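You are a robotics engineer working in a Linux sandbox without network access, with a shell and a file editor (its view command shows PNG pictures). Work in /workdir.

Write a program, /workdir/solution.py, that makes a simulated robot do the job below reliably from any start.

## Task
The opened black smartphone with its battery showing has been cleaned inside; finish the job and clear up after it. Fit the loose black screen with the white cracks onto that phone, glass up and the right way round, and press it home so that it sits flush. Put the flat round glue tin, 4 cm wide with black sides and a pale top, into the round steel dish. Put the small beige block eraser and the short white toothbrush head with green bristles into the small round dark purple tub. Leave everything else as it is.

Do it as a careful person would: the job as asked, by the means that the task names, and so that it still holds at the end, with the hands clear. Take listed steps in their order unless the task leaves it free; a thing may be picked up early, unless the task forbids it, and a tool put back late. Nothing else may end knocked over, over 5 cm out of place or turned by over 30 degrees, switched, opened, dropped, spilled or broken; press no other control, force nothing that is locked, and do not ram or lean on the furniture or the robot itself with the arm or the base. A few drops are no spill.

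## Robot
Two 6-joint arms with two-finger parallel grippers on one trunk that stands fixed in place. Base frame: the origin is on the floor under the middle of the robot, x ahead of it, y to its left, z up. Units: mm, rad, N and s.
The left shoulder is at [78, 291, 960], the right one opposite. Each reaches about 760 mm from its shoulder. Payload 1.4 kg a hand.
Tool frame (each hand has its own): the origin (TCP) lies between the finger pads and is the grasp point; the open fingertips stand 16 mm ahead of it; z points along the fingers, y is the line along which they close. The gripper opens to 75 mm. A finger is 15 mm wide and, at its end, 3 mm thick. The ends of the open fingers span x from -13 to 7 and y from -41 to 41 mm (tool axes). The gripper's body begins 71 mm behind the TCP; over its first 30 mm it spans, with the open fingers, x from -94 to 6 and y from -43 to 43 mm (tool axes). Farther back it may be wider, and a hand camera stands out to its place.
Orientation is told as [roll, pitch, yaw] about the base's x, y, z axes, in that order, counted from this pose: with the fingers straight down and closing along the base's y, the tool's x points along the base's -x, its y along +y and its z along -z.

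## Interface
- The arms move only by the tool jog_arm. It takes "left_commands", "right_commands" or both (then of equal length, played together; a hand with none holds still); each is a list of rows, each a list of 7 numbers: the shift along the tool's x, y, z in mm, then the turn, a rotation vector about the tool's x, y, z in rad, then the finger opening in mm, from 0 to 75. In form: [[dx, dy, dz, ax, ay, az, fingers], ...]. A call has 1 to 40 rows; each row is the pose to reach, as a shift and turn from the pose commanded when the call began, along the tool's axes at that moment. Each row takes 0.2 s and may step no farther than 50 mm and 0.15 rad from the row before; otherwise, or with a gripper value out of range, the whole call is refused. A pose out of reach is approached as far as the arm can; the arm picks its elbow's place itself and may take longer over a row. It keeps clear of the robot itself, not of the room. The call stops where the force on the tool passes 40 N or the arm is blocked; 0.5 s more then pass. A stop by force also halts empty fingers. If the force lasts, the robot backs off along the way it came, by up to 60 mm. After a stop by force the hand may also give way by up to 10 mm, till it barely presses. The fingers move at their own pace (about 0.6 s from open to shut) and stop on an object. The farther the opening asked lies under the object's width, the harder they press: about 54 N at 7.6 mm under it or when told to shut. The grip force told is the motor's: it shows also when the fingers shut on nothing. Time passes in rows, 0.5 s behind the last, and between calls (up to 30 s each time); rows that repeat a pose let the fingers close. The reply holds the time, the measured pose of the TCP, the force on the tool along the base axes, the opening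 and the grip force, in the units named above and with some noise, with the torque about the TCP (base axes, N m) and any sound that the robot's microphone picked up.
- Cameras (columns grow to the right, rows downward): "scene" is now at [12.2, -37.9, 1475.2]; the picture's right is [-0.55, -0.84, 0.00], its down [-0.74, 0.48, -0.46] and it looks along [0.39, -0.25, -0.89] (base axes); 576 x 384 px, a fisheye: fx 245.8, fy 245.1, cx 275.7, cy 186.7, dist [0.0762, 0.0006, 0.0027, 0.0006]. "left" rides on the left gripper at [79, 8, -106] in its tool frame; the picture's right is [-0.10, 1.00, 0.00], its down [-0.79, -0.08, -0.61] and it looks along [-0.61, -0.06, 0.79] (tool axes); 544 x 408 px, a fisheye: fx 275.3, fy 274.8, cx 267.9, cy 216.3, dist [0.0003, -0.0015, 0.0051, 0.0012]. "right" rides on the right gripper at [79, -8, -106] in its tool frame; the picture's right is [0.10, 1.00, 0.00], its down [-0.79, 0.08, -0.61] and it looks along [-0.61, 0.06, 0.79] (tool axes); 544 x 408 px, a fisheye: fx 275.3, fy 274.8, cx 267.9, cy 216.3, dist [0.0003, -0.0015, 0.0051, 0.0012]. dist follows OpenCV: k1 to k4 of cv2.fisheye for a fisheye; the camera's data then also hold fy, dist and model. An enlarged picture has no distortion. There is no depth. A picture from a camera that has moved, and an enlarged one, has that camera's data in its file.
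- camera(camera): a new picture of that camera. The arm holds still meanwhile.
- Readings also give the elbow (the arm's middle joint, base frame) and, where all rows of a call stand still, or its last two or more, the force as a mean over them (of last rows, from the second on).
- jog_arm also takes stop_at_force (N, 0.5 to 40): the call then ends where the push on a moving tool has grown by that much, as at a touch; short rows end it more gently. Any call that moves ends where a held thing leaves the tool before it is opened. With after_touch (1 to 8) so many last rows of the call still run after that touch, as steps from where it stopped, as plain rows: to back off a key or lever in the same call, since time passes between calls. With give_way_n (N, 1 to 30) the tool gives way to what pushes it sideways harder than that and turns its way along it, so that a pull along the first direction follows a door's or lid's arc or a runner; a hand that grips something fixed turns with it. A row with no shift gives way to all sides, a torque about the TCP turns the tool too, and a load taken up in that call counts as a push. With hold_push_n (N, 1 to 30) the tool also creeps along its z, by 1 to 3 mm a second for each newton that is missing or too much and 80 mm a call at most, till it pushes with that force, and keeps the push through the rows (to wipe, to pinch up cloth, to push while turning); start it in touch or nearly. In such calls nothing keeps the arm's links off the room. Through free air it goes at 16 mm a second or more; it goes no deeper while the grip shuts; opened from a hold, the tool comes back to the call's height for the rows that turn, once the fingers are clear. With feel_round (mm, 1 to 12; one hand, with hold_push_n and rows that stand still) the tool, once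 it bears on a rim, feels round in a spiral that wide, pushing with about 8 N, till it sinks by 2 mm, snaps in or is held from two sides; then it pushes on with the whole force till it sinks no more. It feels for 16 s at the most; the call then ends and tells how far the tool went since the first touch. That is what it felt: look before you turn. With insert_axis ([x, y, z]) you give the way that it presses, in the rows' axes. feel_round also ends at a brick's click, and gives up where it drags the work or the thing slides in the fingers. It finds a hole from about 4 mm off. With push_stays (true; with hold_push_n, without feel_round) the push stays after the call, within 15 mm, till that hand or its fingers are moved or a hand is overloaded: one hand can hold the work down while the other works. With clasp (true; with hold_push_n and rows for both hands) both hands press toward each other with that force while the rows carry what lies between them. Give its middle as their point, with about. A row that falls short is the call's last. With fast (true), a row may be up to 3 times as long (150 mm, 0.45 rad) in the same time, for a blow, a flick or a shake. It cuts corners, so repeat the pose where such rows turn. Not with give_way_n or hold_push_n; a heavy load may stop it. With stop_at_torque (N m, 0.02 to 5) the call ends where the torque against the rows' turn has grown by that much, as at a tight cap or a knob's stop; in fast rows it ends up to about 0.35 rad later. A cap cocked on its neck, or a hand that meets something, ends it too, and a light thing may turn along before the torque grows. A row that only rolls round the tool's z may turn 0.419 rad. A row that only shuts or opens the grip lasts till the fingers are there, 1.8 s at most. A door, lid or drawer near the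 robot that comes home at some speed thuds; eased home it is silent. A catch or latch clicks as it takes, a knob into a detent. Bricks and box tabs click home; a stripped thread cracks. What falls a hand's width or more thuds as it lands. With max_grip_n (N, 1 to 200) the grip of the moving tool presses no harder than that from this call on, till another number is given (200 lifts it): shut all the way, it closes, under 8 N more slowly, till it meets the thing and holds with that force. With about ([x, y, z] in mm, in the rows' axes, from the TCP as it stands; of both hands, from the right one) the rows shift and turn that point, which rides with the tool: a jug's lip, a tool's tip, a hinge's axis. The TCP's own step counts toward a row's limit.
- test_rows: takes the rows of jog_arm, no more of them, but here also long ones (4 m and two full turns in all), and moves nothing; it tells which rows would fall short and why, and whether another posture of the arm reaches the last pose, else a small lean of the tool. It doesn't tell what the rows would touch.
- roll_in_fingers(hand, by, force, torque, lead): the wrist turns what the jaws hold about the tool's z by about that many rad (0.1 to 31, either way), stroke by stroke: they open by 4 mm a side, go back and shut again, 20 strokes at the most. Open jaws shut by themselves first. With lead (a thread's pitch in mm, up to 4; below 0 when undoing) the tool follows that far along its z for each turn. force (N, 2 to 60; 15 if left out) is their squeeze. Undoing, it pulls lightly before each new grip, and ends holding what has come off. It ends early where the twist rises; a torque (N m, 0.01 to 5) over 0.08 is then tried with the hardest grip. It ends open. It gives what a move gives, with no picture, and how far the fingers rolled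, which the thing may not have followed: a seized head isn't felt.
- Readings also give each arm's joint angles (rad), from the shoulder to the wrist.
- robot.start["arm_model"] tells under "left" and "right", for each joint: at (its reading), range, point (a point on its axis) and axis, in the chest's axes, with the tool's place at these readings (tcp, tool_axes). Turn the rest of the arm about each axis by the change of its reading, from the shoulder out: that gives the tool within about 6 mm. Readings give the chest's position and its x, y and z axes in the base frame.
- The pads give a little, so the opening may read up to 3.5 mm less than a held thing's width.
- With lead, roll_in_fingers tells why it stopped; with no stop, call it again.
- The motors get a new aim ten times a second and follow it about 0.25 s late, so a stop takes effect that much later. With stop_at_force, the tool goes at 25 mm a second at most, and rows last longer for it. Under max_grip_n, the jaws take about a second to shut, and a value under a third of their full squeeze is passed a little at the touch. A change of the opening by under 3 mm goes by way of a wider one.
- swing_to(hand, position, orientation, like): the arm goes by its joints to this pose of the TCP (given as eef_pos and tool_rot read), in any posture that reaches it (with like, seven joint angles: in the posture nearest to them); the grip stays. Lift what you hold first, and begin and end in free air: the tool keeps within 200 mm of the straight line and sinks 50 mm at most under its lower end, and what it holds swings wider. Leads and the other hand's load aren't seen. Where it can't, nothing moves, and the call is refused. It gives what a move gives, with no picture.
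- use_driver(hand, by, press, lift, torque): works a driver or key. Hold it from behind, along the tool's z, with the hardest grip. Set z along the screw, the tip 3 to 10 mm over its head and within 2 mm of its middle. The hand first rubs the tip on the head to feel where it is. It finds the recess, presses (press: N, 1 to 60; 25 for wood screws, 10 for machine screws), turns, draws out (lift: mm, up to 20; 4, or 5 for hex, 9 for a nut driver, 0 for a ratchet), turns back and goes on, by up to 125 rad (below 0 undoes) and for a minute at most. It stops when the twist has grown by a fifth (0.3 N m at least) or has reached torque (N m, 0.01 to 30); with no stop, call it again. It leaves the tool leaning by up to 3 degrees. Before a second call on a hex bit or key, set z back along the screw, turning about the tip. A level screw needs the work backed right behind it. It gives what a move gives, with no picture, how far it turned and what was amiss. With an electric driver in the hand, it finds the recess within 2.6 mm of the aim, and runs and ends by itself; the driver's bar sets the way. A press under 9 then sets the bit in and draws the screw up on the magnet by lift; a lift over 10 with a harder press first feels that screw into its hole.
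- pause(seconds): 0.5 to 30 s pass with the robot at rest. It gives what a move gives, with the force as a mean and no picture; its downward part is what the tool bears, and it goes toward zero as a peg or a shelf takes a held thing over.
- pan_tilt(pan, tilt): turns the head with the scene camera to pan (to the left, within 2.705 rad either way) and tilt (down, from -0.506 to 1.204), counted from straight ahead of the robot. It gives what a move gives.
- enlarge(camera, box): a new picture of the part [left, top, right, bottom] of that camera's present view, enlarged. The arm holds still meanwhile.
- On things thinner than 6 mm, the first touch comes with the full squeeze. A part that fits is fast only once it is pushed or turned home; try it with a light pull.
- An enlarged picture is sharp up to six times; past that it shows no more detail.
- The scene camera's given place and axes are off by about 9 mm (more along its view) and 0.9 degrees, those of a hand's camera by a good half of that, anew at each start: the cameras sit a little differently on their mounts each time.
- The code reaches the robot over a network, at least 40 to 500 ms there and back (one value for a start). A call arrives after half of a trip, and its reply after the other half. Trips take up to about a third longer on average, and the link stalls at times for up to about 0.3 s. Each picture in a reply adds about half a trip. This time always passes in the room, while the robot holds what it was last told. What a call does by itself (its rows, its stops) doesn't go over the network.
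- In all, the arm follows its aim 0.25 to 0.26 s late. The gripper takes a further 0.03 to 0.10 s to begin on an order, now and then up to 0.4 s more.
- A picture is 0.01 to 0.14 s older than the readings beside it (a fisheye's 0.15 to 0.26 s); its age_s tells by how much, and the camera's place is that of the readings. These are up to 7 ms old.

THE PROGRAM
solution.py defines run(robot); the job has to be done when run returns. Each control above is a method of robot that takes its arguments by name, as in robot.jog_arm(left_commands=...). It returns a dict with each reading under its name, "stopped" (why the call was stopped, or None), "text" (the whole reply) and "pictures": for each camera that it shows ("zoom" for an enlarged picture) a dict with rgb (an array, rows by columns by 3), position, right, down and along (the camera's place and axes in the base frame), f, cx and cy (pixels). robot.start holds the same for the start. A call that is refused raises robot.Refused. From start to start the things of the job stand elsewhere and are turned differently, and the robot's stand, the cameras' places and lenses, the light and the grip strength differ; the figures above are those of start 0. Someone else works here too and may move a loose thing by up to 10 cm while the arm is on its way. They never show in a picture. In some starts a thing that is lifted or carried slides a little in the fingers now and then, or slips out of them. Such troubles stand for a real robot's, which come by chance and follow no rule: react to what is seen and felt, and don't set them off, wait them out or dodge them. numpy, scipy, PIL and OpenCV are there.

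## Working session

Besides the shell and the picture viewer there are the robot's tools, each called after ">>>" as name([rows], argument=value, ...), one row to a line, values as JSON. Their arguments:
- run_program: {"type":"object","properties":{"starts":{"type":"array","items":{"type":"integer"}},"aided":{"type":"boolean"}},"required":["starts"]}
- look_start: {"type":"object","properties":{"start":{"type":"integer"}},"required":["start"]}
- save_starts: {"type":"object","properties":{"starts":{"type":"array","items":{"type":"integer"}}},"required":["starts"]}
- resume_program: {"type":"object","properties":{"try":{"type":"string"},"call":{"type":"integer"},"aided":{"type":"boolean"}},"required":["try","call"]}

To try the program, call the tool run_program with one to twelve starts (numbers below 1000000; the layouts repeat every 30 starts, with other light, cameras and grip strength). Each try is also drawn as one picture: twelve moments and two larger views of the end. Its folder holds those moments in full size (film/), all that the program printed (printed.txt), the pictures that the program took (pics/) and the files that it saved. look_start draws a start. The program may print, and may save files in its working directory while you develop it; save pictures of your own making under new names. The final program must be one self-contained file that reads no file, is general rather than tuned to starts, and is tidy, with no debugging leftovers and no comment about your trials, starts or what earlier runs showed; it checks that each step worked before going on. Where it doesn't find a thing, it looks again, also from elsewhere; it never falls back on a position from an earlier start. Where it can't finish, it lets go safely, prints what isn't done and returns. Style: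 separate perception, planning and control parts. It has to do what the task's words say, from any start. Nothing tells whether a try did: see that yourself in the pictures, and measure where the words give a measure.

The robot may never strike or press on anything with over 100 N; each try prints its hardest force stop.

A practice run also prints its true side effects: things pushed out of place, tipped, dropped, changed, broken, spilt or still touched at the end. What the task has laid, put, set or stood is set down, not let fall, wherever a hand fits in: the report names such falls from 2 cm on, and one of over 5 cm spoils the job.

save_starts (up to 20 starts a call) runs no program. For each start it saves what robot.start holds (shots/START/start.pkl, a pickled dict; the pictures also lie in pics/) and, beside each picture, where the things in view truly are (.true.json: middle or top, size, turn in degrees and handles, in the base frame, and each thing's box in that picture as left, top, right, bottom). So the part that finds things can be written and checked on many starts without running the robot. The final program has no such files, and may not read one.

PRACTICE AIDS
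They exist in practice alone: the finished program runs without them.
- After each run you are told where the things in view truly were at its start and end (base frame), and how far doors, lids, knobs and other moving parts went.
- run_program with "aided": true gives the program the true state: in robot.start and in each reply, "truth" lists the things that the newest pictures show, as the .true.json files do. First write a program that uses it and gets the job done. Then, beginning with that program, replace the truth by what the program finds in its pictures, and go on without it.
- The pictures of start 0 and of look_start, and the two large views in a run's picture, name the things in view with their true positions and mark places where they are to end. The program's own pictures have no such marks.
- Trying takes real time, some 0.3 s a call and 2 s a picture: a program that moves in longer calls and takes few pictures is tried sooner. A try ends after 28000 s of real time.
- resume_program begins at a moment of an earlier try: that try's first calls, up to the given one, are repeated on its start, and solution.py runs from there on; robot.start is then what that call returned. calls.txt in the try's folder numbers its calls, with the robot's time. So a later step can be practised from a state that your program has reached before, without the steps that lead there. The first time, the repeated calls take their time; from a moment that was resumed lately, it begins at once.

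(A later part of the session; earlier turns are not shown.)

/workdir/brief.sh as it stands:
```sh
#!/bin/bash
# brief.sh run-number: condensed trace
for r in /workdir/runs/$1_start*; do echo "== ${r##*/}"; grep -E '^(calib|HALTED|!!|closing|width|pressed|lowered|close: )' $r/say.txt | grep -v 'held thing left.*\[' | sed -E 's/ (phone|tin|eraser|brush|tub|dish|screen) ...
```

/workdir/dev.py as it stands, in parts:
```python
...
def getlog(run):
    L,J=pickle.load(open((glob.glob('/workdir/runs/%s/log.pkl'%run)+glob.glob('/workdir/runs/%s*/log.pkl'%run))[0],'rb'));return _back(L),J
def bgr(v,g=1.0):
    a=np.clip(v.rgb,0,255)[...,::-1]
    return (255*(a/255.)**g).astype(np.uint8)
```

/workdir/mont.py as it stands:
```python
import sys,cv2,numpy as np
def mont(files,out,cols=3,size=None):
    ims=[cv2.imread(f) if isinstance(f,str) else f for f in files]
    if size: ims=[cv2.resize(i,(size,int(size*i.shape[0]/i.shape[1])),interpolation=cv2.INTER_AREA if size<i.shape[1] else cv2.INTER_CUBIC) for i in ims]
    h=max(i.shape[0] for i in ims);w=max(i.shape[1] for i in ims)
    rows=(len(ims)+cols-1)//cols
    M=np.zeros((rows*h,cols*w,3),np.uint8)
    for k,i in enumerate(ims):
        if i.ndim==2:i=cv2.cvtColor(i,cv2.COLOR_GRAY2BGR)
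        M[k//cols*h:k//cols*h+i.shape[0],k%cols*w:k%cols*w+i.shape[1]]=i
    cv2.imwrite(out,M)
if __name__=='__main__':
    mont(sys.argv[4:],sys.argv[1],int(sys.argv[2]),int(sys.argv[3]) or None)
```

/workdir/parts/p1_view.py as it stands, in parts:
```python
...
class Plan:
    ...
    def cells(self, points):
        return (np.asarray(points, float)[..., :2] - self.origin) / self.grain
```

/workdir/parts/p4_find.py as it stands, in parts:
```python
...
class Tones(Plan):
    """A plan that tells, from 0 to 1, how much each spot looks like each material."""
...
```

>>> run_program(starts=[16,17,18,19,20,21,24,29], aided=true)

```text
start 16: the program ran to its end; ended at 431 s after 196 calls; force stops 0; side effects: none; picture: runs/027_start16/film.png
truly, at the start (base frame, mm): cracked phone middle [459.0, -94.0, 766.0], turned -93.0 degrees; UV glue tin middle [455.0, 47.0, 768.0], turned -90.0 degrees; screw dish top [658.0, -15.0, 784.0], turned -90.0 degrees; rubber eraser middle [581.0, -105.0, 773.0], turned -90.0 degrees; screw tub middle [387.0, 40.0, 781.0], turned -2.0 degrees; toothbrush head middle [523.0, 44.0, 769.0], turned -43.0 degrees; cracked screen middle [383.0, -90.0, 765.0], turned -92.0 degrees; tape wad middle [391.0, 242.0, 761.0], turned -90.0 degrees; phone battery middle [458.0, -104.0, 766.0], turned -93.0 degrees; steel spatula middle [408.0, -254.0, 765.0], turned 54.0 degrees; black tweezers arm middle [446.0, -249.0, 767.0], turned to 3.0 degrees (shut 3.0, open 0.0); black tweezers middle [453.0, -245.0, 764.0], turned 29.0 degrees; backlight panel middle [476.0, 175.0, 761.0], turned -177.0 degrees; laminator power switch middle [347.0, 375.0, 809.0], turned to -12.0 degrees (shut -12.0, open 12.0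); glue syringe plunger middle [467.0, -258.0, 766.0], slid to 0.0 (shut 0.0, open 19.0); glue crumb middle [397.0, -319.0, 764.0], turned -90.0 degrees
truly, at the end (base frame, mm): cracked phone middle [459.0, -94.0, 766.0], turned -93.0 degrees; UV glue tin middle [646.0, -25.0, 790.0], turned -169.0 degrees; screw dish top [658.0, -15.0, 784.0], turned -90.0 degrees; rubber eraser middle [379.0, 38.0, 773.0], turned -38.0 degrees; screw tub middle [383.0, 43.0, 781.0], turned -5.0 degrees; toothbrush head middle [385.0, 59.0, 775.0], turned -31.0 degrees; laminator lid middle [486.0, 402.0, 861.0], turned to -0.0 degrees (shut 0.0, open 100.0); glue crumb middle [397.0, -319.0, 764.0], turned -90.0 degrees; data plug middle [391.0, -381.0, 768.0], turned 165.0 degrees; steel spatula middle [408.0, -254.0, 765.0], turned 54.0 degrees; vacuum laminator middle [485.0, 402.0, 806.0], turned -90.0 degrees; tape wad middle [391.0, 242.0, 761.0], turned -90.0 degrees; flux syringe plunger middle [437.0, -340.0, 766.0], slid to 0.0 (shut 0.0, open 19.0); contact strip middle [388.0, 229.0, 760.0], turned -90.0 degrees; contact strip middle [394.0, 227.0, 760.0], turned -90.0 degrees; black tweezers arm middle [446.0, -249.0, 767.0], turned to 3.0 degrees (shut 3.0, open 0.0)
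truly, parts that move: black tweezers arm turns from 3 (shut) to 0 (open) degrees: 3 at the start, 3 to 3 on the way, 3 at the end; laminator power switch turns from -12 (shut) to 12 (open) degrees: -12 at the start, -12 to -12 on the way, -12 at the end; glue syringe plunger slides from 0 (shut) to 19 (open) mm: 0 at the start, 0 to 0 on the way, 0 at the end; flux syringe plunger slides from 0 (shut) to 19 (open) mm: 0 at the start, 0 to 0 on the way, 0 at the end; laminator lid turns from 0 (shut) to 100 (open) degrees: -0 at the start, -0 to -0 on the way, -0 at the end; laminator start button slides from 0 (shut) to 2 (open) mm: -0 at the start, -0 to -0 on the way, -0 at the end; three key slides from 0 (shut) to 1 (open) mm: -0 at the start, -0 to -0 on the way, -0 at the end; six key slides from 0 (shut) to 1 (open) mm: -0 at the start, -0 to -0 on the way, -0 at the end
Starting over: the tin has moved
Starting over: the fingers missed the eraser
The job is done.

start 17: the program ran to its end; ended at 278 s after 160 calls; force stops 0; side effects: none; picture: runs/027_start17/film.png
truly, at the start (base frame, mm): cracked phone middle [459.0, -94.0, 766.0], turned -93.0 degrees; UV glue tin middle [465.0, 45.0, 768.0], turned -90.0 degrees; screw dish top [658.0, -15.0, 784.0], turned -90.0 degrees; rubber eraser middle [581.0, -105.0, 773.0], turned -90.0 degrees; screw tub middle [390.0, 49.0, 780.0], turned -90.0 degrees; toothbrush head middle [523.0, 44.0, 769.0], turned -43.0 degrees; cracked screen middle [383.0, -90.0, 765.0], turned -92.0 degrees; tape wad middle [391.0, 242.0, 761.0], turned -90.0 degrees; phone battery middle [458.0, -104.0, 766.0], turned -93.0 degrees; steel spatula middle [408.0, -254.0, 765.0], turned 54.0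 degrees; black tweezers arm middle [446.0, -249.0, 767.0], turned to 3.0 degrees (shut 3.0, open 0.0); black tweezers middle [453.0, -245.0, 764.0], turned 29.0 degrees; backlight panel middle [476.0, 175.0, 761.0], turned -177.0 degrees; laminator power switch middle [347.0, 375.0, 809.0], turned to -12.0 degrees (shut -12.0, open 12.0); glue syringe plunger middle [467.0, -258.0, 766.0], slid to 0.0 (shut 0.0, open 19.0); glue crumb middle [397.0, -319.0, 764.0], turned -90.0 degrees
truly, at the end (base frame, mm): cracked phone middle [459.0, -94.0, 766.0], turned -93.0 degrees; UV glue tin middle [640.0, -26.0, 790.0], turned -105.0 degrees; screw dish top [658.0, -15.0, 784.0], turned -90.0 degrees; rubber eraser middle [389.0, 46.0, 773.0], turned -58.0 degrees; screw tub middle [390.0, 49.0, 780.0], turned -90.0 degrees; toothbrush head middle [389.0, 54.0, 784.0], turned -33.0 degrees; laminator lid middle [486.0, 402.0, 861.0], turned to -0.0 degrees (shut 0.0, open 100.0); glue crumb middle [397.0, -319.0, 764.0], turned -90.0 degrees; data plug middle [391.0, -381.0, 768.0], turned 165.0 degrees; steel spatula middle [408.0, -254.0, 765.0], turned 54.0 degrees; flux syringe plunger middle [437.0, -340.0, 766.0], slid to 0.0 (shut 0.0, open 19.0); vacuum laminator middle [485.0, 402.0, 806.0], turned -90.0 degrees; tape wad middle [391.0, 242.0, 761.0], turned -90.0 degrees; black tweezers arm middle [446.0, -249.0, 767.0], turned to 3.0 degrees (shut 3.0, open 0.0); abrasive pad middle [408.0, -413.0, 767.0], turned -91.0 degrees; contact strip middle [388.0, 229.0, 760.0], turned -90.0 degrees
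truly, parts that move: black tweezers arm turns from 3 (shut) to 0 (open) degrees: 3 at the start, 3 to 3 on the way, 3 at the end; laminator power switch turns from -12 (shut) to 12 (open) degrees: -12 at the start, -12 to -12 on the way, -12 at the end; glue syringe plunger slides from 0 (shut) to 19 (open) mm: 0 at the start, 0 to 0 on the way, 0 at the end; flux syringe plunger slides from 0 (shut) to 19 (open) mm: 0 at the start, 0 to 0 on the way, 0 at the end; laminator lid turns from 0 (shut) to 100 (open) degrees: -0 at the start, -0 to -0 on the way, -0 at the end; laminator start button slides from 0 (shut) to 2 (open) mm: -0 at the start, -0 to -0 on the way, -0 at the end; three key slides from 0 (shut) to 1 (open) mm: -0 at the start, -0 to -0 on the way, -0 at the end
The job is done.

start 18: the program ran to its end; ended at 375 s after 196 calls; force stops 0; side effects: none; picture: runs/027_start18/film.png
truly, at the start (base frame, mm): cracked phone middle [459.0, -44.0, 766.0], turned -93.0 degrees; UV glue tin middle [465.0, 95.0, 768.0], turned -90.0 degrees; screw dish top [658.0, 35.0, 784.0], turned -90.0 degrees; rubber eraser middle [581.0, -55.0, 773.0], turned -90.0 degrees; screw tub middle [383.0, 92.0, 781.0], turned 170.0 degrees; toothbrush head middle [523.0, 94.0, 769.0], turned -43.0 degrees; abrasive pad middle [408.0, -363.0, 767.0], turned -91.0 degrees; data plug middle [391.0, -330.0, 768.0], turned 165.0 degrees; cracked screen middle [383.0, -40.0, 765.0], turned -92.0 degrees; tape wad middle [391.0, 292.0, 761.0], turned -90.0 degrees; backlight panel middle [476.0, 225.0, 761.0], turned -177.0 degrees; charging port flex middle [534.0, 116.0, 766.0], turned -118.0 degrees; glue crumb middle [397.0, -269.0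, 764.0], turned -90.0 degrees; back film middle [469.0, -346.0, 766.0], turned -90.0 degrees; flux syringe plunger middle [437.0, -290.0, 766.0], slid to 0.0 (shut 0.0, open 19.0); phone battery middle [458.0, -54.0, 766.0], turned -93.0 degrees
truly, at the end (base frame, mm): cracked phone middle [460.0, -44.0, 766.0], turned -93.0 degrees; UV glue tin middle [649.0, 38.0, 790.0], turned -120.0 degrees; screw dish top [658.0, 35.0, 784.0], turned -90.0 degrees; rubber eraser middle [387.0, 85.0, 773.0], turned -52.0 degrees; screw tub middle [386.0, 90.0, 781.0], turned 173.0 degrees; toothbrush head middle [386.0, 93.0, 784.0], turned -39.0 degrees; laminator lid middle [486.0, 452.0, 861.0], turned to -0.0 degrees (shut 0.0, open 100.0); tape wad middle [391.0, 292.0, 761.0], turned -90.0 degrees; contact strip middle [388.0, 279.0, 760.0], turned -90.0 degrees; contact strip middle [393.0, 277.0, 760.0], turned -90.0 degrees; data plug middle [391.0, -330.0, 768.0], turned 165.0 degrees; glue crumb middle [397.0, -269.0, 764.0], turned -90.0 degrees; abrasive pad middle [408.0, -363.0, 767.0], turned -91.0 degrees; flux syringe plunger middle [437.0, -290.0, 766.0], slid to 0.0 (shut 0.0, open 19.0); vacuum laminator middle [485.0, 452.0, 806.0], turned -90.0 degrees; steel spatula middle [408.0, -204.0, 765.0], turned 54.0 degrees
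truly, parts that move: flux syringe plunger slides from 0 (shut) to 19 (open) mm: 0 at the start, 0 to 0 on the way, 0 at the end; steel tweezers arm turns from 3 (shut) to 0 (open) degrees: 3 at the start, 3 to 3 on the way, 3 at the end; laminator power switch turns from -12 (shut) to 12 (open) degrees: -12 at the start, -12 to -12 on the way, -12 at the end; laminator lid turns from 0 (shut) to 100 (open) degrees: -0 at the start, -0 to -0 on the way, -0 at the end; laminator start button slides from 0 (shut) to 2 (open) mm: -0 at the start, -0 to -0 on the way, -0 at the end; black tweezers arm turns from 3 (shut) to 0 (open) degrees: 3 at the start, 3 to 3 on the way, 3 at the end; glue syringe plunger slides from 0 (shut) to 19 (open) mm: 0 at the start, 0 to 0 on the way, 0 at the end
Starting over: stopped in row 12 (left hand): the held thing left the tool; the commanded pose is now the measured one
Starting over: stopped in row 20 (left hand): the held thing left the tool; the commanded pose is now the measured one
The job is done.

start 19: the program ran to its end; ended at 416 s after 235 calls; force stops 0; side effects: none; picture: runs/027_start19/film.png
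truly, at the start (base frame, mm): cracked phone middle [459.0, -44.0, 766.0], turned -93.0 degrees; UV glue tin middle [465.0, 95.0, 768.0], turned -90.0 degrees; screw dish top [658.0, 35.0, 784.0], turned -90.0 degrees; rubber eraser middle [581.0, -55.0, 773.0], turned -90.0 degrees; screw tub middle [390.0, 99.0, 780.0], turned -90.0 degrees; toothbrush head middle [523.0, 94.0, 769.0], turned -43.0 degrees; tape wad middle [391.0, 292.0, 761.0], turned -90.0 degrees; backlight panel middle [476.0, 225.0, 761.0], turned -177.0 degrees; cracked screen middle [383.0, -40.0, 765.0], turned -92.0 degrees; charging port flex middle [534.0, 116.0, 766.0], turned -118.0 degrees; steel spatula middle [408.0, -204.0, 765.0], turned 54.0 degrees; phone battery middle [458.0, -54.0, 766.0], turned -93.0 degrees; black tweezers arm middle [446.0, -199.0, 767.0], turned to 3.0 degrees (shut 3.0, open 0.0); black tweezers middle [453.0, -195.0, 764.0], turned 29.0 degrees; laminator power switch middle [347.0, 425.0, 809.0], turned to -12.0 degrees (shut -12.0, open 12.0); glue crumb middle [397.0, -269.0, 764.0], turned -90.0 degrees
truly, at the end (base frame, mm): cracked phone middle [459.0, -44.0, 766.0], turned -93.0 degrees; UV glue tin middle [637.0, 41.0, 790.0], turned -144.0 degrees; screw dish top [658.0, 35.0, 784.0], turned -90.0 degrees; rubber eraser middle [394.0, 94.0, 773.0], turned -59.0 degrees; screw tub middle [393.0, 97.0, 780.0], turned -85.0 degrees; toothbrush head middle [392.0, 98.0, 783.0], turned -30.0 degrees; laminator lid middle [486.0, 452.0, 861.0], turned to -0.0 degrees (shut 0.0, open 100.0); tape wad middle [391.0, 292.0, 761.0], turned -90.0 degrees; contact strip middle [388.0, 279.0, 760.0], turned -90.0 degrees; contact strip middle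 [394.0, 277.0, 760.0], turned -90.0 degrees; data plug middle [391.0, -331.0, 768.0], turned 165.0 degrees; glue crumb middle [397.0, -269.0, 764.0], turned -90.0 degrees; abrasive pad middle [408.0, -363.0, 767.0], turned -91.0 degrees; vacuum laminator middle [485.0, 452.0, 806.0], turned -90.0 degrees; flux syringe plunger middle [437.0, -290.0, 766.0], slid to 0.0 (shut 0.0, open 19.0); steel spatula middle [408.0, -204.0, 765.0], turned 54.0 degrees
truly, parts that move: black tweezers arm turns from 3 (shut) to 0 (open) degrees: 3 at the start, 3 to 3 on the way, 3 at the end; laminator power switch turns from -12 (shut) to 12 (open) degrees: -12 at the start, -12 to -12 on the way, -12 at the end; glue syringe plunger slides from 0 (shut) to 19 (open) mm: 0 at the start, 0 to 0 on the way, 0 at the end; flux syringe plunger slides from 0 (shut) to 19 (open) mm: 0 at the start, 0 to 0 on the way, 0 at the end; laminator lid turns from 0 (shut) to 100 (open) degrees: -0 at the start, -0 to -0 on the way, -0 at the end; laminator start button slides from 0 (shut) to 2 (open) mm: -0 at the start, -0 to -0 on the way, -0 at the end; steel tweezers arm turns from 3 (shut) to 0 (open) degrees: 3 at the start, 3 to 3 on the way, 3 at the end
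Starting over: stopped in row 9 (right hand): the held thing left the tool; the commanded pose is now the measured one
Starting over: stopped in row 5 (right hand): the held thing left the tool; the commanded pose is now the measured one
The job is done.

start 20: the program ran to its end; ended at 366 s after 159 calls; force stops 0; side effects: none; picture: runs/027_start20/film.png
truly, at the start (base frame, mm): cracked phone middle [459.0, -44.0, 766.0], turned -93.0 degrees; UV glue tin middle [465.0, 95.0, 768.0], turned -90.0 degrees; screw dish top [658.0, 35.0, 784.0], turned -90.0 degrees; rubber eraser middle [581.0, -55.0, 773.0], turned -90.0 degrees; screw tub middle [377.0, 87.0, 780.0], turned 91.0 degrees; toothbrush head middle [523.0, 94.0, 769.0], turned -43.0 degrees; abrasive pad middle [408.0, -363.0, 767.0], turned -91.0 degrees; data plug middle [391.0, -330.0, 768.0], turned 165.0 degrees; tape wad middle [391.0, 292.0, 761.0], turned -90.0 degrees; cracked screen middle [383.0, -40.0, 765.0], turned -92.0 degrees; backlight panel middle [476.0, 225.0, 761.0], turned -177.0 degrees; charging port flex middle [534.0, 116.0, 766.0], turned -118.0 degrees; glue crumb middle [397.0, -269.0, 764.0], turned -90.0 degrees; flux syringe plunger middle [437.0, -290.0, 766.0], slid to 0.0 (shut 0.0, open 19.0); back film middle [469.0, -346.0, 766.0], turned -90.0 degrees; steel tweezers arm middle [463.0, -308.0, 767.0], turned to 3.0 degrees (shut 3.0, open 0.0)
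truly, at the end (base frame, mm): cracked phone middle [460.0, -44.0, 766.0], turned -93.0 degrees; UV glue tin middle [647.0, 28.0, 790.0], turned -141.0 degrees; screw dish top [658.0, 35.0, 784.0], turned -90.0 degrees; rubber eraser middle [379.0, 85.0, 772.0], turned -62.0 degrees; screw tub middle [377.0, 87.0, 780.0], turned 91.0 degrees; toothbrush head middle [377.0, 88.0, 783.0], turned -36.0 degrees; laminator lid middle [486.0, 452.0, 861.0], turned to -0.0 degrees (shut 0.0, open 100.0); tape wad middle [391.0, 292.0, 761.0], turned -90.0 degrees; contact strip middle [388.0, 279.0, 760.0], turned -90.0 degrees; contact strip middle [393.0, 277.0, 760.0], turned -90.0 degrees; data plug middle [391.0, -330.0, 768.0], turned 165.0 degrees; glue crumb middle [397.0, -269.0, 764.0], turned -90.0 degrees; abrasive pad middle [408.0, -363.0, 767.0], turned -91.0 degrees; vacuum laminator middle [485.0, 452.0, 806.0], turned -90.0 degrees; flux syringe plunger middle [437.0, -290.0, 766.0], slid to 0.0 (shut 0.0, open 19.0); steel spatula middle [408.0, -204.0, 765.0], turned 54.0 degrees
truly, parts that move: flux syringe plunger slides from 0 (shut) to 19 (open) mm: 0 at the start, 0 to 0 on the way, 0 at the end; steel tweezers arm turns from 3 (shut) to 0 (open) degrees: 3 at the start, 3 to 3 on the way, 3 at the end; laminator power switch turns from -12 (shut) to 12 (open) degrees: -12 at the start, -12 to -12 on the way, -12 at the end; laminator lid turns from 0 (shut) to 100 (open) degrees: -0 at the start, -0 to -0 on the way, -0 at the end; laminator start button slides from 0 (shut) to 2 (open) mm: -0 at the start, -0 to -0 on the way, -0 at the end; black tweezers arm turns from 3 (shut) to 0 (open) degrees: 3 at the start, 3 to 3 on the way, 3 at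 the end; glue syringe plunger slides from 0 (shut) to 19 (open) mm: 0 at the start, 0 to 0 on the way, 0 at the end
Starting over: the tin has moved
The job is done.

start 21: the program ran to its end; ended at 443 s after 216 calls; force stops 0; side effects: none; picture: runs/027_start21/film.png
truly, at the start (base frame, mm): cracked phone middle [409.0, -44.0, 766.0], turned -93.0 degrees; UV glue tin middle [415.0, 95.0, 768.0], turned -90.0 degrees; screw dish top [608.0, 35.0, 784.0], turned -90.0 degrees; rubber eraser middle [531.0, -55.0, 773.0], turned -90.0 degrees; screw tub middle [336.0, 94.0, 781.0], turned -21.0 degrees; toothbrush head middle [473.0, 94.0, 769.0], turned -43.0 degrees; backlight panel middle [426.0, 225.0, 761.0], turned -177.0 degrees; tape wad middle [341.0, 292.0, 761.0], turned -90.0 degrees; charging port flex middle [484.0, 116.0, 766.0], turned -118.0 degrees; cracked screen middle [333.0, -40.0, 765.0], turned -92.0 degrees; abrasive pad middle [358.0, -363.0, 767.0], turned -91.0 degrees; phone battery middle [408.0, -54.0, 766.0], turned -93.0 degrees; lens ring middle [519.0, 113.0, 764.0], turned -90.0 degrees; data plug middle [341.0, -330.0, 768.0], turned 165.0 degrees; round pry pick middle [513.0, 38.0, 764.0], turned -90.0 degrees; camera bezel middle [497.0, 4.0, 764.0], turned -90.0 degrees
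truly, at the end (base frame, mm): cracked phone middle [419.0, -44.0, 766.0], turned -87.0 degrees; UV glue tin middle [589.0, 41.0, 790.0], turned -155.0 degrees; screw dish top [608.0, 35.0, 784.0], turned -90.0 degrees; rubber eraser middle [340.0, 92.0, 773.0], turned -80.0 degrees; screw tub middle [338.0, 93.0, 781.0], turned -21.0 degrees; toothbrush head middle [338.0, 92.0, 790.0], turned -36.0 degrees; laminator lid middle [436.0, 452.0, 861.0], turned to -0.0 degrees (shut 0.0, open 100.0); tape wad middle [341.0, 292.0, 761.0], turned -90.0 degrees; contact strip middle [338.0, 279.0, 760.0], turned -90.0 degrees; contact strip middle [343.0, 277.0, 760.0], turned -90.0 degrees; spray pump middle [635.0, 277.0, 924.0], slid to -0.0 (shut 0.0, open 6.0); vacuum laminator middle [435.0, 452.0, 806.0], turned -90.0 degrees; data plug middle [341.0, -330.0, 768.0], turned 165.0 degrees; glue crumb middle [347.0, -269.0, 764.0], turned -90.0 degrees; abrasive pad middle [358.0, -363.0, 767.0], turned -91.0 degrees; backlight panel middle [426.0, 225.0, 761.0], turned -177.0 degrees
truly, parts that move: laminator power switch turns from -12 (shut) to 12 (open) degrees: -12 at the start, -12 to -12 on the way, -12 at the end; flux syringe plunger slides from 0 (shut) to 19 (open) mm: 0 at the start, 0 to 0 on the way, 0 at the end; steel tweezers arm turns from 3 (shut) to 0 (open) degrees: 3 at the start, 3 to 3 on the way, 3 at the end; laminator lid turns from 0 (shut) to 100 (open) degrees: -0 at the start, -0 to -0 on the way, -0 at the end; laminator start button slides from 0 (shut) to 2 (open) mm: -0 at the start, -0 to -0 on the way, -0 at the end; spray pump slides from 0 (shut) to 6 (open) mm: -0 at the start, -0 to -0 on the way, -0 at the end; black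 tweezers arm turns from 3 (shut) to 0 (open) degrees: 3 at the start, 3 to 3 on the way, 3 at the end; glue syringe plunger slides from 0 (shut) to 19 (open) mm: 0 at the start, 0 to 0 on the way, 0 at the end
Starting over: the phone is not where it was
Starting over: the fingers missed the eraser
Starting over: the brush has moved
The job is done.

start 24: the program ran to its end; ended at 271 s after 155 calls; force stops 0; side effects: none; picture: runs/027_start24/film.png
truly, at the start (base frame, mm): cracked phone middle [459.0, 6.0, 766.0], turned -93.0 degrees; UV glue tin middle [465.0, 145.0, 768.0], turned -90.0 degrees; screw dish top [658.0, 85.0, 784.0], turned -90.0 degrees; rubber eraser middle [581.0, -5.0, 773.0], turned -90.0 degrees; screw tub middle [390.0, 149.0, 780.0], turned -90.0 degrees; toothbrush head middle [523.0, 144.0, 769.0], turned -43.0 degrees; tape wad middle [391.0, 342.0, 761.0], turned -90.0 degrees; backlight panel middle [476.0, 275.0, 761.0], turned -177.0 degrees; laminator power switch middle [347.0, 475.0, 809.0], turned to -12.0 degrees (shut -12.0, open 12.0); abrasive pad middle [408.0, -313.0, 767.0], turned -91.0 degrees; data plug middle [391.0, -280.0, 768.0], turned 165.0 degrees; charging port flex middle [534.0, 166.0, 766.0], turned -118.0 degrees; cracked screen middle [383.0, 10.0, 765.0], turned -92.0 degrees; laminator start button middle [350.0, 520.0, 810.0], slid to -0.0 (shut 0.0, open 2.0); back film middle [469.0, -296.0, 766.0], turned -90.0 degrees; laminator lid middle [486.0, 502.0, 861.0], turned to -0.0 degrees (shut 0.0, open 100.0)
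truly, at the end (base frame, mm): cracked phone middle [459.0, 6.0, 766.0], turned -93.0 degrees; UV glue tin middle [643.0, 87.0, 790.0], turned -145.0 degrees; screw dish top [658.0, 85.0, 784.0], turned -90.0 degrees; rubber eraser middle [387.0, 151.0, 773.0], turned -88.0 degrees; screw tub middle [390.0, 149.0, 780.0], turned -90.0 degrees; toothbrush head middle [390.0, 151.0, 786.0], turned -24.0 degrees; laminator lid middle [486.0, 502.0, 861.0], turned to -0.0 degrees (shut 0.0, open 100.0); contact strip middle [388.0, 329.0, 760.0], turned -90.0 degrees; tape wad middle [391.0, 342.0, 761.0], turned -90.0 degrees; contact strip middle [393.0, 327.0, 760.0], turned -90.0 degrees; data plug middle [391.0, -280.0, 768.0], turned 165.0 degrees; abrasive pad middle [408.0, -313.0, 767.0], turned -91.0 degrees; glue crumb middle [397.0, -219.0, 764.0], turned -90.0 degrees; film tab middle [447.0, 236.0, 760.0], turned -90.0 degrees; flux syringe plunger middle [437.0, -240.0, 766.0], slid to 0.0 (shut 0.0, open 19.0)
truly, parts that move: laminator power switch turns from -12 (shut) to 12 (open) degrees: -12 at the start, -12 to -12 on the way, -12 at the end; laminator start button slides from 0 (shut) to 2 (open) mm: -0 at the start, -0 to -0 on the way, -0 at the end; laminator lid turns from 0 (shut) to 100 (open) degrees: -0 at the start, -0 to -0 on the way, -0 at the end; flux syringe plunger slides from 0 (shut) to 19 (open) mm: 0 at the start, 0 to 0 on the way, 0 at the end; steel tweezers arm turns from 3 (shut) to 0 (open) degrees: 3 at the start, 3 to 3 on the way, 3 at the end; black tweezers arm turns from 3 (shut) to 0 (open) degrees: 3 at the start, 3 to 3 on the way, 3 at the end; glue syringe plunger slides from 0 (shut) to 19 (open) mm: 0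 at the start, 0 to 0 on the way, 0 at the end
The job is done.

start 29: the program ran to its end; ended at 361 s after 179 calls; force stops 0; side effects: none; picture: runs/027_start29/film.png
truly, at the start (base frame, mm): cracked phone middle [409.0, 6.0, 766.0], turned -93.0 degrees; UV glue tin middle [415.0, 145.0, 768.0], turned -90.0 degrees; screw dish top [608.0, 85.0, 784.0], turned -90.0 degrees; rubber eraser middle [531.0, -5.0, 773.0], turned -90.0 degrees; screw tub middle [340.0, 149.0, 780.0], turned -90.0 degrees; toothbrush head middle [473.0, 144.0, 769.0], turned -43.0 degrees; abrasive pad middle [358.0, -313.0, 767.0], turned -91.0 degrees; back film middle [419.0, -296.0, 766.0], turned -90.0 degrees; data plug middle [341.0, -281.0, 768.0], turned 165.0 degrees; film tab middle [397.0, 236.0, 760.0], turned -90.0 degrees; dirty rag middle [502.0, -297.0, 771.0], its own corners [[417.0, -258.0, 774.0], [435.0, -362.0, 763.0], [595.0, -332.0, 769.0], [571.0, -227.0, 767.0]], 90% lying open; steel tweezers arm middle [413.0, -258.0, 767.0], turned to 3.0 degrees (shut 3.0, open 0.0); steel tweezers middle [419.0, -256.0, 764.0], turned 16.0 degrees; cracked screen middle [333.0, 10.0, 765.0], turned -92.0 degrees; flux syringe plunger middle [387.0, -240.0, 766.0], slid to 0.0 (shut 0.0, open 19.0); backlight panel middle [426.0, 275.0, 761.0], turned -177.0 degrees
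truly, at the end (base frame, mm): cracked phone middle [409.0, 6.0, 766.0], turned -93.0 degrees; UV glue tin middle [589.0, 90.0, 790.0], turned -145.0 degrees; screw dish top [608.0, 85.0, 784.0], turned -90.0 degrees; rubber eraser middle [348.0, 156.0, 773.0], turned -29.0 degrees; screw tub middle [340.0, 150.0, 780.0], turned -90.0 degrees; toothbrush head middle [326.0, 149.0, 774.0], turned -60.0 degrees; laminator lid middle [436.0, 502.0, 861.0], turned to -0.0 degrees (shut 0.0, open 100.0); data plug middle [341.0, -281.0, 768.0], turned 165.0 degrees; abrasive pad middle [358.0, -313.0, 767.0], turned -91.0 degrees; contact strip middle [338.0, 329.0, 760.0], turned -90.0 degrees; contact strip middle [344.0, 327.0, 760.0], turned -90.0 degrees; tape wad middle [341.0, 342.0, 761.0], turned -90.0 degrees; spray pump middle [635.0, 327.0, 924.0], slid to -0.0 (shut 0.0, open 6.0); glue crumb middle [347.0, -219.0, 764.0], turned -90.0 degrees; flux syringe plunger middle [387.0, -240.0, 766.0], slid to 0.0 (shut 0.0, open 19.0); steel tweezers arm middle [413.0, -258.0, 767.0], turned to 3.0 degrees (shut 3.0, open 0.0)
truly, parts that move: steel tweezers arm turns from 3 (shut) to 0 (open) degrees: 3 at the start, 3 to 3 on the way, 3 at the end; flux syringe plunger slides from 0 (shut) to 19 (open) mm: 0 at the start, 0 to 0 on the way, 0 at the end; laminator lid turns from 0 (shut) to 100 (open) degrees: -0 at the start, -0 to -0 on the way, -0 at the end; laminator power switch turns from -12 (shut) to 12 (open) degrees: -12 at the start, -12 to -12 on the way, -12 at the end; spray pump slides from 0 (shut) to 6 (open) mm: -0 at the start, -0 to -0 on the way, -0 at the end; laminator start button slides from 0 (shut) to 2 (open) mm: -0 at the start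, -0 to -0 on the way, -0 at the end; black tweezers arm turns from 3 (shut) to 0 (open) degrees: 3 at the start, 3 to 3 on the way, 3 at the end; glue syringe plunger slides from 0 (shut) to 19 (open) mm: 0 at the start, 0 to 0 on the way, 0 at the end
Starting over: the fingers missed the brush
The job is done.
```

```bash
cd /workdir && cp -r parts v/parts_027; ./brief.sh 027; grep -v -E '^(  cal|locate|  scores)' runs/027_start21/say.txt | cut -c1-180 | sed -n 4,32p
```

```text
== 027_start16
calib 0.9|calib 0.92|closing at [0.6 1.6 3.5]|width 69.1|pressed 0| ['heard: snap']|pressed 1|HALTED the tin has moved|width 40.9|lowered [0.8 -0.1 -1.3]|width 16.1|HALTED the fingers missed the eraser|width 22.0|lowered [0.6 -0.6 0.5]|width 9.0|lowered [0.8 0.3 -0.6]|
== 027_start17
calib 0.9|calib 0.92|closing at [0.8 1.1 3.5]|width 69.3| ['heard: snap']|pressed 1|width 40.7|lowered [0.5 0.3 -0.4]|width 25.5|lowered [0.4 -0.5 -0.4]|width 5.3|lowered [-0.2 0.7 0.8]|
== 027_start18
calib 0.88|calib 0.91|closing at [0.6 0.2 4. ]|width 69.1| ['heard: snap']|pressed 1|width 40.6|HALTED stopped in row 12 (left hand): the held thing left the tool; th|width 40.6|HALTED stopped in row 20 (left hand): the held thing left the tool; th|close: not seen|width 40.6|lowered [-1.3 -0.7 -1.7]|width 23.2|lowered [0.3 -0.4 -0.4]|width 9.2|lowered [1.7 0.9 0.1]|
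== 027_start19
calib 0.92|calib 0.92|closing at [0.9 1.2 3.1]|width 69.1|HALTED stopped in row 9 (right hand): the held thing left the tool; th|closing at [-0. -0.7 3.1]|width 69.1|HALTED stopped in row 5 (right hand): the held thing left the tool; th|closing at [-0.1 -0. 3.7]|width 69.5| ['heard: snap']|pressed 1|width 40.6|lowered [1. -0.6 0.1]|width 25.9|lowered [0.7 -0.8 -0.6]|width 5.2|lowered [1.5 0.4 -1.2]|
== 027_start20
calib 0.9|calib 0.9|closing at [1.1 1. 3.2]|width 69.4| ['heard: snap']|pressed 1|HALTED the tin has moved|width 40.6|lowered [-4.3 -0.1 -1.5]|width 26.2|lowered [-1.4 -0.9 -0.7]|width 9.0|lowered [0.1 0.4 0.3]|
== 027_start21
calib 0.91|calib 0.91|closing at [0.1 1.3 3.3]|width 69.4|HALTED the phone is not where it was|closing at [-1.1 -0.6 2.7]|width 69.0| ['heard: snap']|pressed 1|width 41.0|lowered [0.7 -0.2 -1.1]|width 0.8|HALTED the fingers missed the eraser|width 26.9|lowered [-0.9 -0.4 -0.5]|HALTED the brush has moved|width 9.0|lowered [3.3 0.5 -0.7]|
== 027_start24
calib 0.89|calib 0.92|closing at [1.5 -1.4 3.5]|width 69.2| ['heard: snap']|pressed 1|width 40.9|lowered [-5.6 0.2 -2.1]|width 26.7|lowered [0.1 -0.2 0.5]|width 5.3|lowered [0.1 0. 0.6]|
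== 027_start29
calib 0.86|calib 0.92|closing at [0.5 -1.9 2.8]|width 69.3| ['heard: snap']|pressed 1|width 40.7|lowered [-1.4 -0.6 -0.3]|width 23.9|lowered [-1.8 -1.3 -2.8]|close: not seen|width 0.0|HALTED the fingers missed the brush|width 12.3|lowered [0.7 0.9 -1.3]|
PLAN screen ('right', 0.0) [334.6 -43.1 766.3   0.    0.   88.4] [410.  -46.7 770.   -0.   -0.   86.6]
see [ 72 100] ds [-0.2 -0.4 -0.3  1.5  0.4  0.4] dp [-0.  -0.3 -0.4  0.2] rel [-0.8 75.5 -3.   1.9  0.4  2. ]
see [ 74 100] ds [0.4 1.4 0.4 0.6 0.1 0.2] dp [ 0.6  1.2 -0.6  0.2] rel [-0.7 75.7 -2.   2.5  0.6  1.9]
on glass [-0.1 -1.1 -1.2]
see [ 73 100] ds [-0.4 -0.4  0.2 -0.1  0.3 -0.1] dp [-0.7 -2.   0.  -0.2] rel [-0.7 77.2 -2.   2.3  0.8  2. ]
closing at [0.1 1.3 3.3] phone=([410, -44, 766], -93, 0, [763, 770]) screen=([333, -40, 765], -92, 1, [763, 767])
width 69.4
see [ 65 100] ds [ 0.2  0.2  0.3  0.2  0.2 -0.1] dp [-0.7  0.3 -0.5  0. ] rel [-1.1 78.3  8.9  2.8  1.2  1.8]
see [100  49] ds [ 0.  -0.7 -1.5  0.9 -1.  -0. ] dp [-0.  -2.   0.6  0.4] rel [-8.6  3.6  5.5  1.5 -0.9 -0.4]
held [  0.4  -0.5 -13.8   1.1  -0.6   0. ] phone=([419, -44, 766], -87, 0, [763, 770]) screen=([405, -52, 774], -93, 1, [772, 777])
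see [82 38] ds [ 0.2  0.1 -0.1 -0.6 -0.2  0. ] dp [ 1.   1.3 -0.6  0.7] rel [10.6 -0.6  7.5 -0.2 -0.4 -0.9]
HALTED the phone is not where it was
SURVEY phone [421 -47 770  93] screen [335 -45 766  88] tin [417  92 774   0] eraser [535 -59 772   0] brush [472  93 766 -42] tub [338  90 797   0] dish [607  32 812   0]
PLAN screen ('right', 0.0) [335.1 -44.7 766.3   0.    0.   88.1] [420.6 -47.3 770.    0.   -0.   92.9]
see [ 72 100] ds [-0.1 -0.3 -0.9  1.4  0.2  0.2] dp [-0.  -0.5 -0.9  0.2] rel [ 7.1 85.6 -3.   1.9  0.3 -4.8]
see [ 75 100] ds [-0.2  0.4 -0.   0.5 -0.   0.1] dp [-0.1  0.1 -1.   0.2] rel [ 7.3 85.8 -2.1  2.4  0.4 -4.9]
on glass [ 0.2 -0.2 -0.4]
see [ 74 100] ds [ 0.   0.4  0.2  0.   0.1 -0.1] dp [-0.   0.3  0.  -0. ] rel [ 7.4 85.8 -2.   2.4  0.6 -5. ]
closing at [-1.1 -0.6  2.7] phone=([419, -44, 766], -87, 0, [763, 770]) screen=([333, -42, 765], -92, 1, [763, 767])
width 69.0
see [ 70 100] ds [ 0.8  0.1  0.  -0.2 -0.1  0.3] dp [0.9 1.  0.6 0.3] rel [ 7.1 84.4 11.7  2.4  0.6 -4.9]
see [ 95 100] ds [-0.  -0.5 -0.3  0.1 -0.1 -0. ] dp [-1.5 -2.6 -0.1 -0.1] rel [-6.2  3.8  8.1  0.6 -0.4  0.1]
held [ -0.6  -0.5 -13.3   0.3   0.2   0.1] phone=([419, -44, 766], -87, 0, [763, 770]) screen=([415, -51, 777], -87, 1, [774, 779])
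see [ 97 100] ds [ 0.6  0.3 -0.7 -0.1 -0.2  0. ] dp [2.8 0.9 1.6 0. ] rel [ 9.2 -0.1  4.9  0.2 -0.3  0.1]
see [97 97] ds [-0.  -0.   0.  -0.  -0.  -0.1] dp [-2.  -0.8 -0.3 -0.2] rel [ 2.4  1.   5.6  0.2 -0.1  0.2]
see [96 97] ds [ 0.1  0.1 -0.4 -0.  -0.2  0. ] dp [0.6 0.3 0.3 0.1] rel [ 0.1  0.1  4.7  0.2 -0.2 -0.1]
down phone=([419, -44, 766], -87, 0, [763, 770]) screen=([419, -45, 776], -87, 1, [774, 777])
laid phone=([419, -44, 766], -87, 0, [763, 770]) screen=([419, -45, 771], -87, 0, [770, 772])
!! 197.2 None ['heard: snap']
```

```bash
cd /workdir && for s in 16 21; do grep -v -E '^(  cal|  scores)' runs/027_start$s/say.txt | grep -A7 'PLAN eraser' | cut -c1-150; done;  grep -v -E '^(  cal|  scores)' runs/027_start29/say.txt | grep -A7 'PLAN brush' | cut -c1-150; cat > a.py <<'E'
from dev import *
rows=[]
for run,name in (('027_start16','eraser'),('027_start21','eraser'),('027_start29','brush')):
    L,J=getlog(run);ims=[]
    for kind in('sight','close','grasp'):
        k=[k for k in L if k[0]==kind and k[1]==name][0]
        c=k[4][:3,3];t=Tones([k[2]],c,45,c[2],0.25);im=bgr(t).copy()
        for f,col in ((k[4],(0,0,255)),(k[5] if kind!='grasp' else None,(0,255,0))):
            if f is not None: cv2.drawMarker(im,tuple(t.cells(f[:3,3]).astype(int).tolist()),col,0,14,1)
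        ims.append(im)
    ims.append(cv2.resize(bgr(k[2])[100:380,130:410],(360,360)))
    rows.append(np.hstack(ims))
cv2.imwrite('v/m.png',np.vstack(rows))
E
python3 a.py
```

```text
PLAN eraser ('right', np.float64(0.37), 0.5, 0)
locate 126 [-2.   1.3 -3.3  0.6  0.1  0. ]
sight eraser d [-3.8  0.9  4.9] mis 0.3
close [-0.2  1.2  0. ]
at grip [-1.7 -0.  -0.9] toe [ 573.  -108.6  774. ] eraser=([581, -105, 773], -90, 7, [767, 779])
width 16.1 eraser=([573, -109, 770], -81, 16, [763, 778])
HALTED the fingers missed the eraser
SURVEY screen [451 -98 772  86] tin [656 -31 774   0] eraser [ 564 -115  772    0] brush [513  42 766 -44] tub [376  39 797   0] dish [648 -20 812   0
PLAN eraser ('right', np.float64(0.36), 0.35, 0)
locate 148 [ 0.3  1.8 -1.4  0.5  0.1  0.1]
sight eraser d [-1.8  0.5  2.4] mis 0.2
close [ 2.2 -0.   0. ]
at grip [-1.  -0.3 -1.2] toe [ 565.6 -114.1  771.4] eraser=([573, -109, 770], -81, 17, [762, 778])
width 22.0 eraser=([571, -111, 770], -64, 16, [763, 778])
carried [373.4  35.2 809.8] eraser=([381, 36, 810], -38, 7, [804, 816])
holder tub [-1.8  3.3  0. ]
PLAN eraser ('right', np.float64(0.47), 0.35, 0)
locate 125 [ 0.8 -6.4 -9.3  0.7  0.   0.2]
sight eraser d [-3.5  0.6  5.1] mis 0.4
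close [-0.9 -0.6  0. ]
at grip [-2.5 -0.2 -1. ] toe [532.6 -58.4 774.4] eraser=([531, -55, 773], -90, 7, [767, 779])
width 0.8 eraser=([515, -63, 768], -94, 2, [763, 773])
HALTED the fingers missed the eraser
SURVEY screen [421 -47 772  93] tin [606  39 774   0] eraser [516 -67 772   0] brush [472  93 766 -42] tub [338  90 797   0] dish [607  32 812   0]
PLAN eraser ('left', np.float64(-0.88), 0.5, 0)
locate 115 [-0.4 -2.3 -0.4  0.4 -0.3 -0.4]
sight eraser d [-0.2  0.   0. ] mis 0.3
close [-0.7  0.7  0. ]
at grip [-0.5  0.5  0.8] toe [515.8 -66.7 767.1] eraser=([515, -63, 768], -94, 2, [763, 773])
width 26.9 eraser=([516, -64, 768], -94, 2, [763, 773])
carried [338.8  89.2 811.8] eraser=([337, 93, 808], -81, 10, [800, 815])
holder tub [ 3.1 -2.9  0. ]
PLAN brush ('left', 0, 0.5, 0)
locate 93 [-1.2 -0.8 -0.8 -0.4 -0.  -0.3]
sight brush d [ 0.4 -2.   2.1] mis 0.9
close: not seen
at grip [0.4 0.8 0.2] toe [452.  158.8 764.7] brush=([407, 144, 769], -30, 0, [763, 776])
width 0.0 brush=([407, 144, 769], -30, 0, [763, 776])
HALTED the fingers missed the brush
SURVEY screen [390  19 772  86] tin [587 105 774   0] eraser [333 170 772   0] brush [389 157 766 -32] tub [323 162 797   0] dish [588  96 812   0]
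PLAN brush ('left', 0, 0.2, 0)
locate 66 [-0.  -1.   0.1 -0.5 -0.2  0. ]
sight brush d [-0.4 -0.5  1.3] mis 0.2
close [-0.3  0.2  0. ]
at grip [-0.4  0.1 -0.4] toe [386.7 158.  764.8] brush=([407, 144, 769], -30, 0, [763, 776])
width 12.3 brush=([407, 144, 769], -30, 1, [763, 776])
carried [317.4 170.1 825.1] brush=([341, 153, 822], -51, 28, [802, 842])
holder tub [-3.2  1.   0. ]
```

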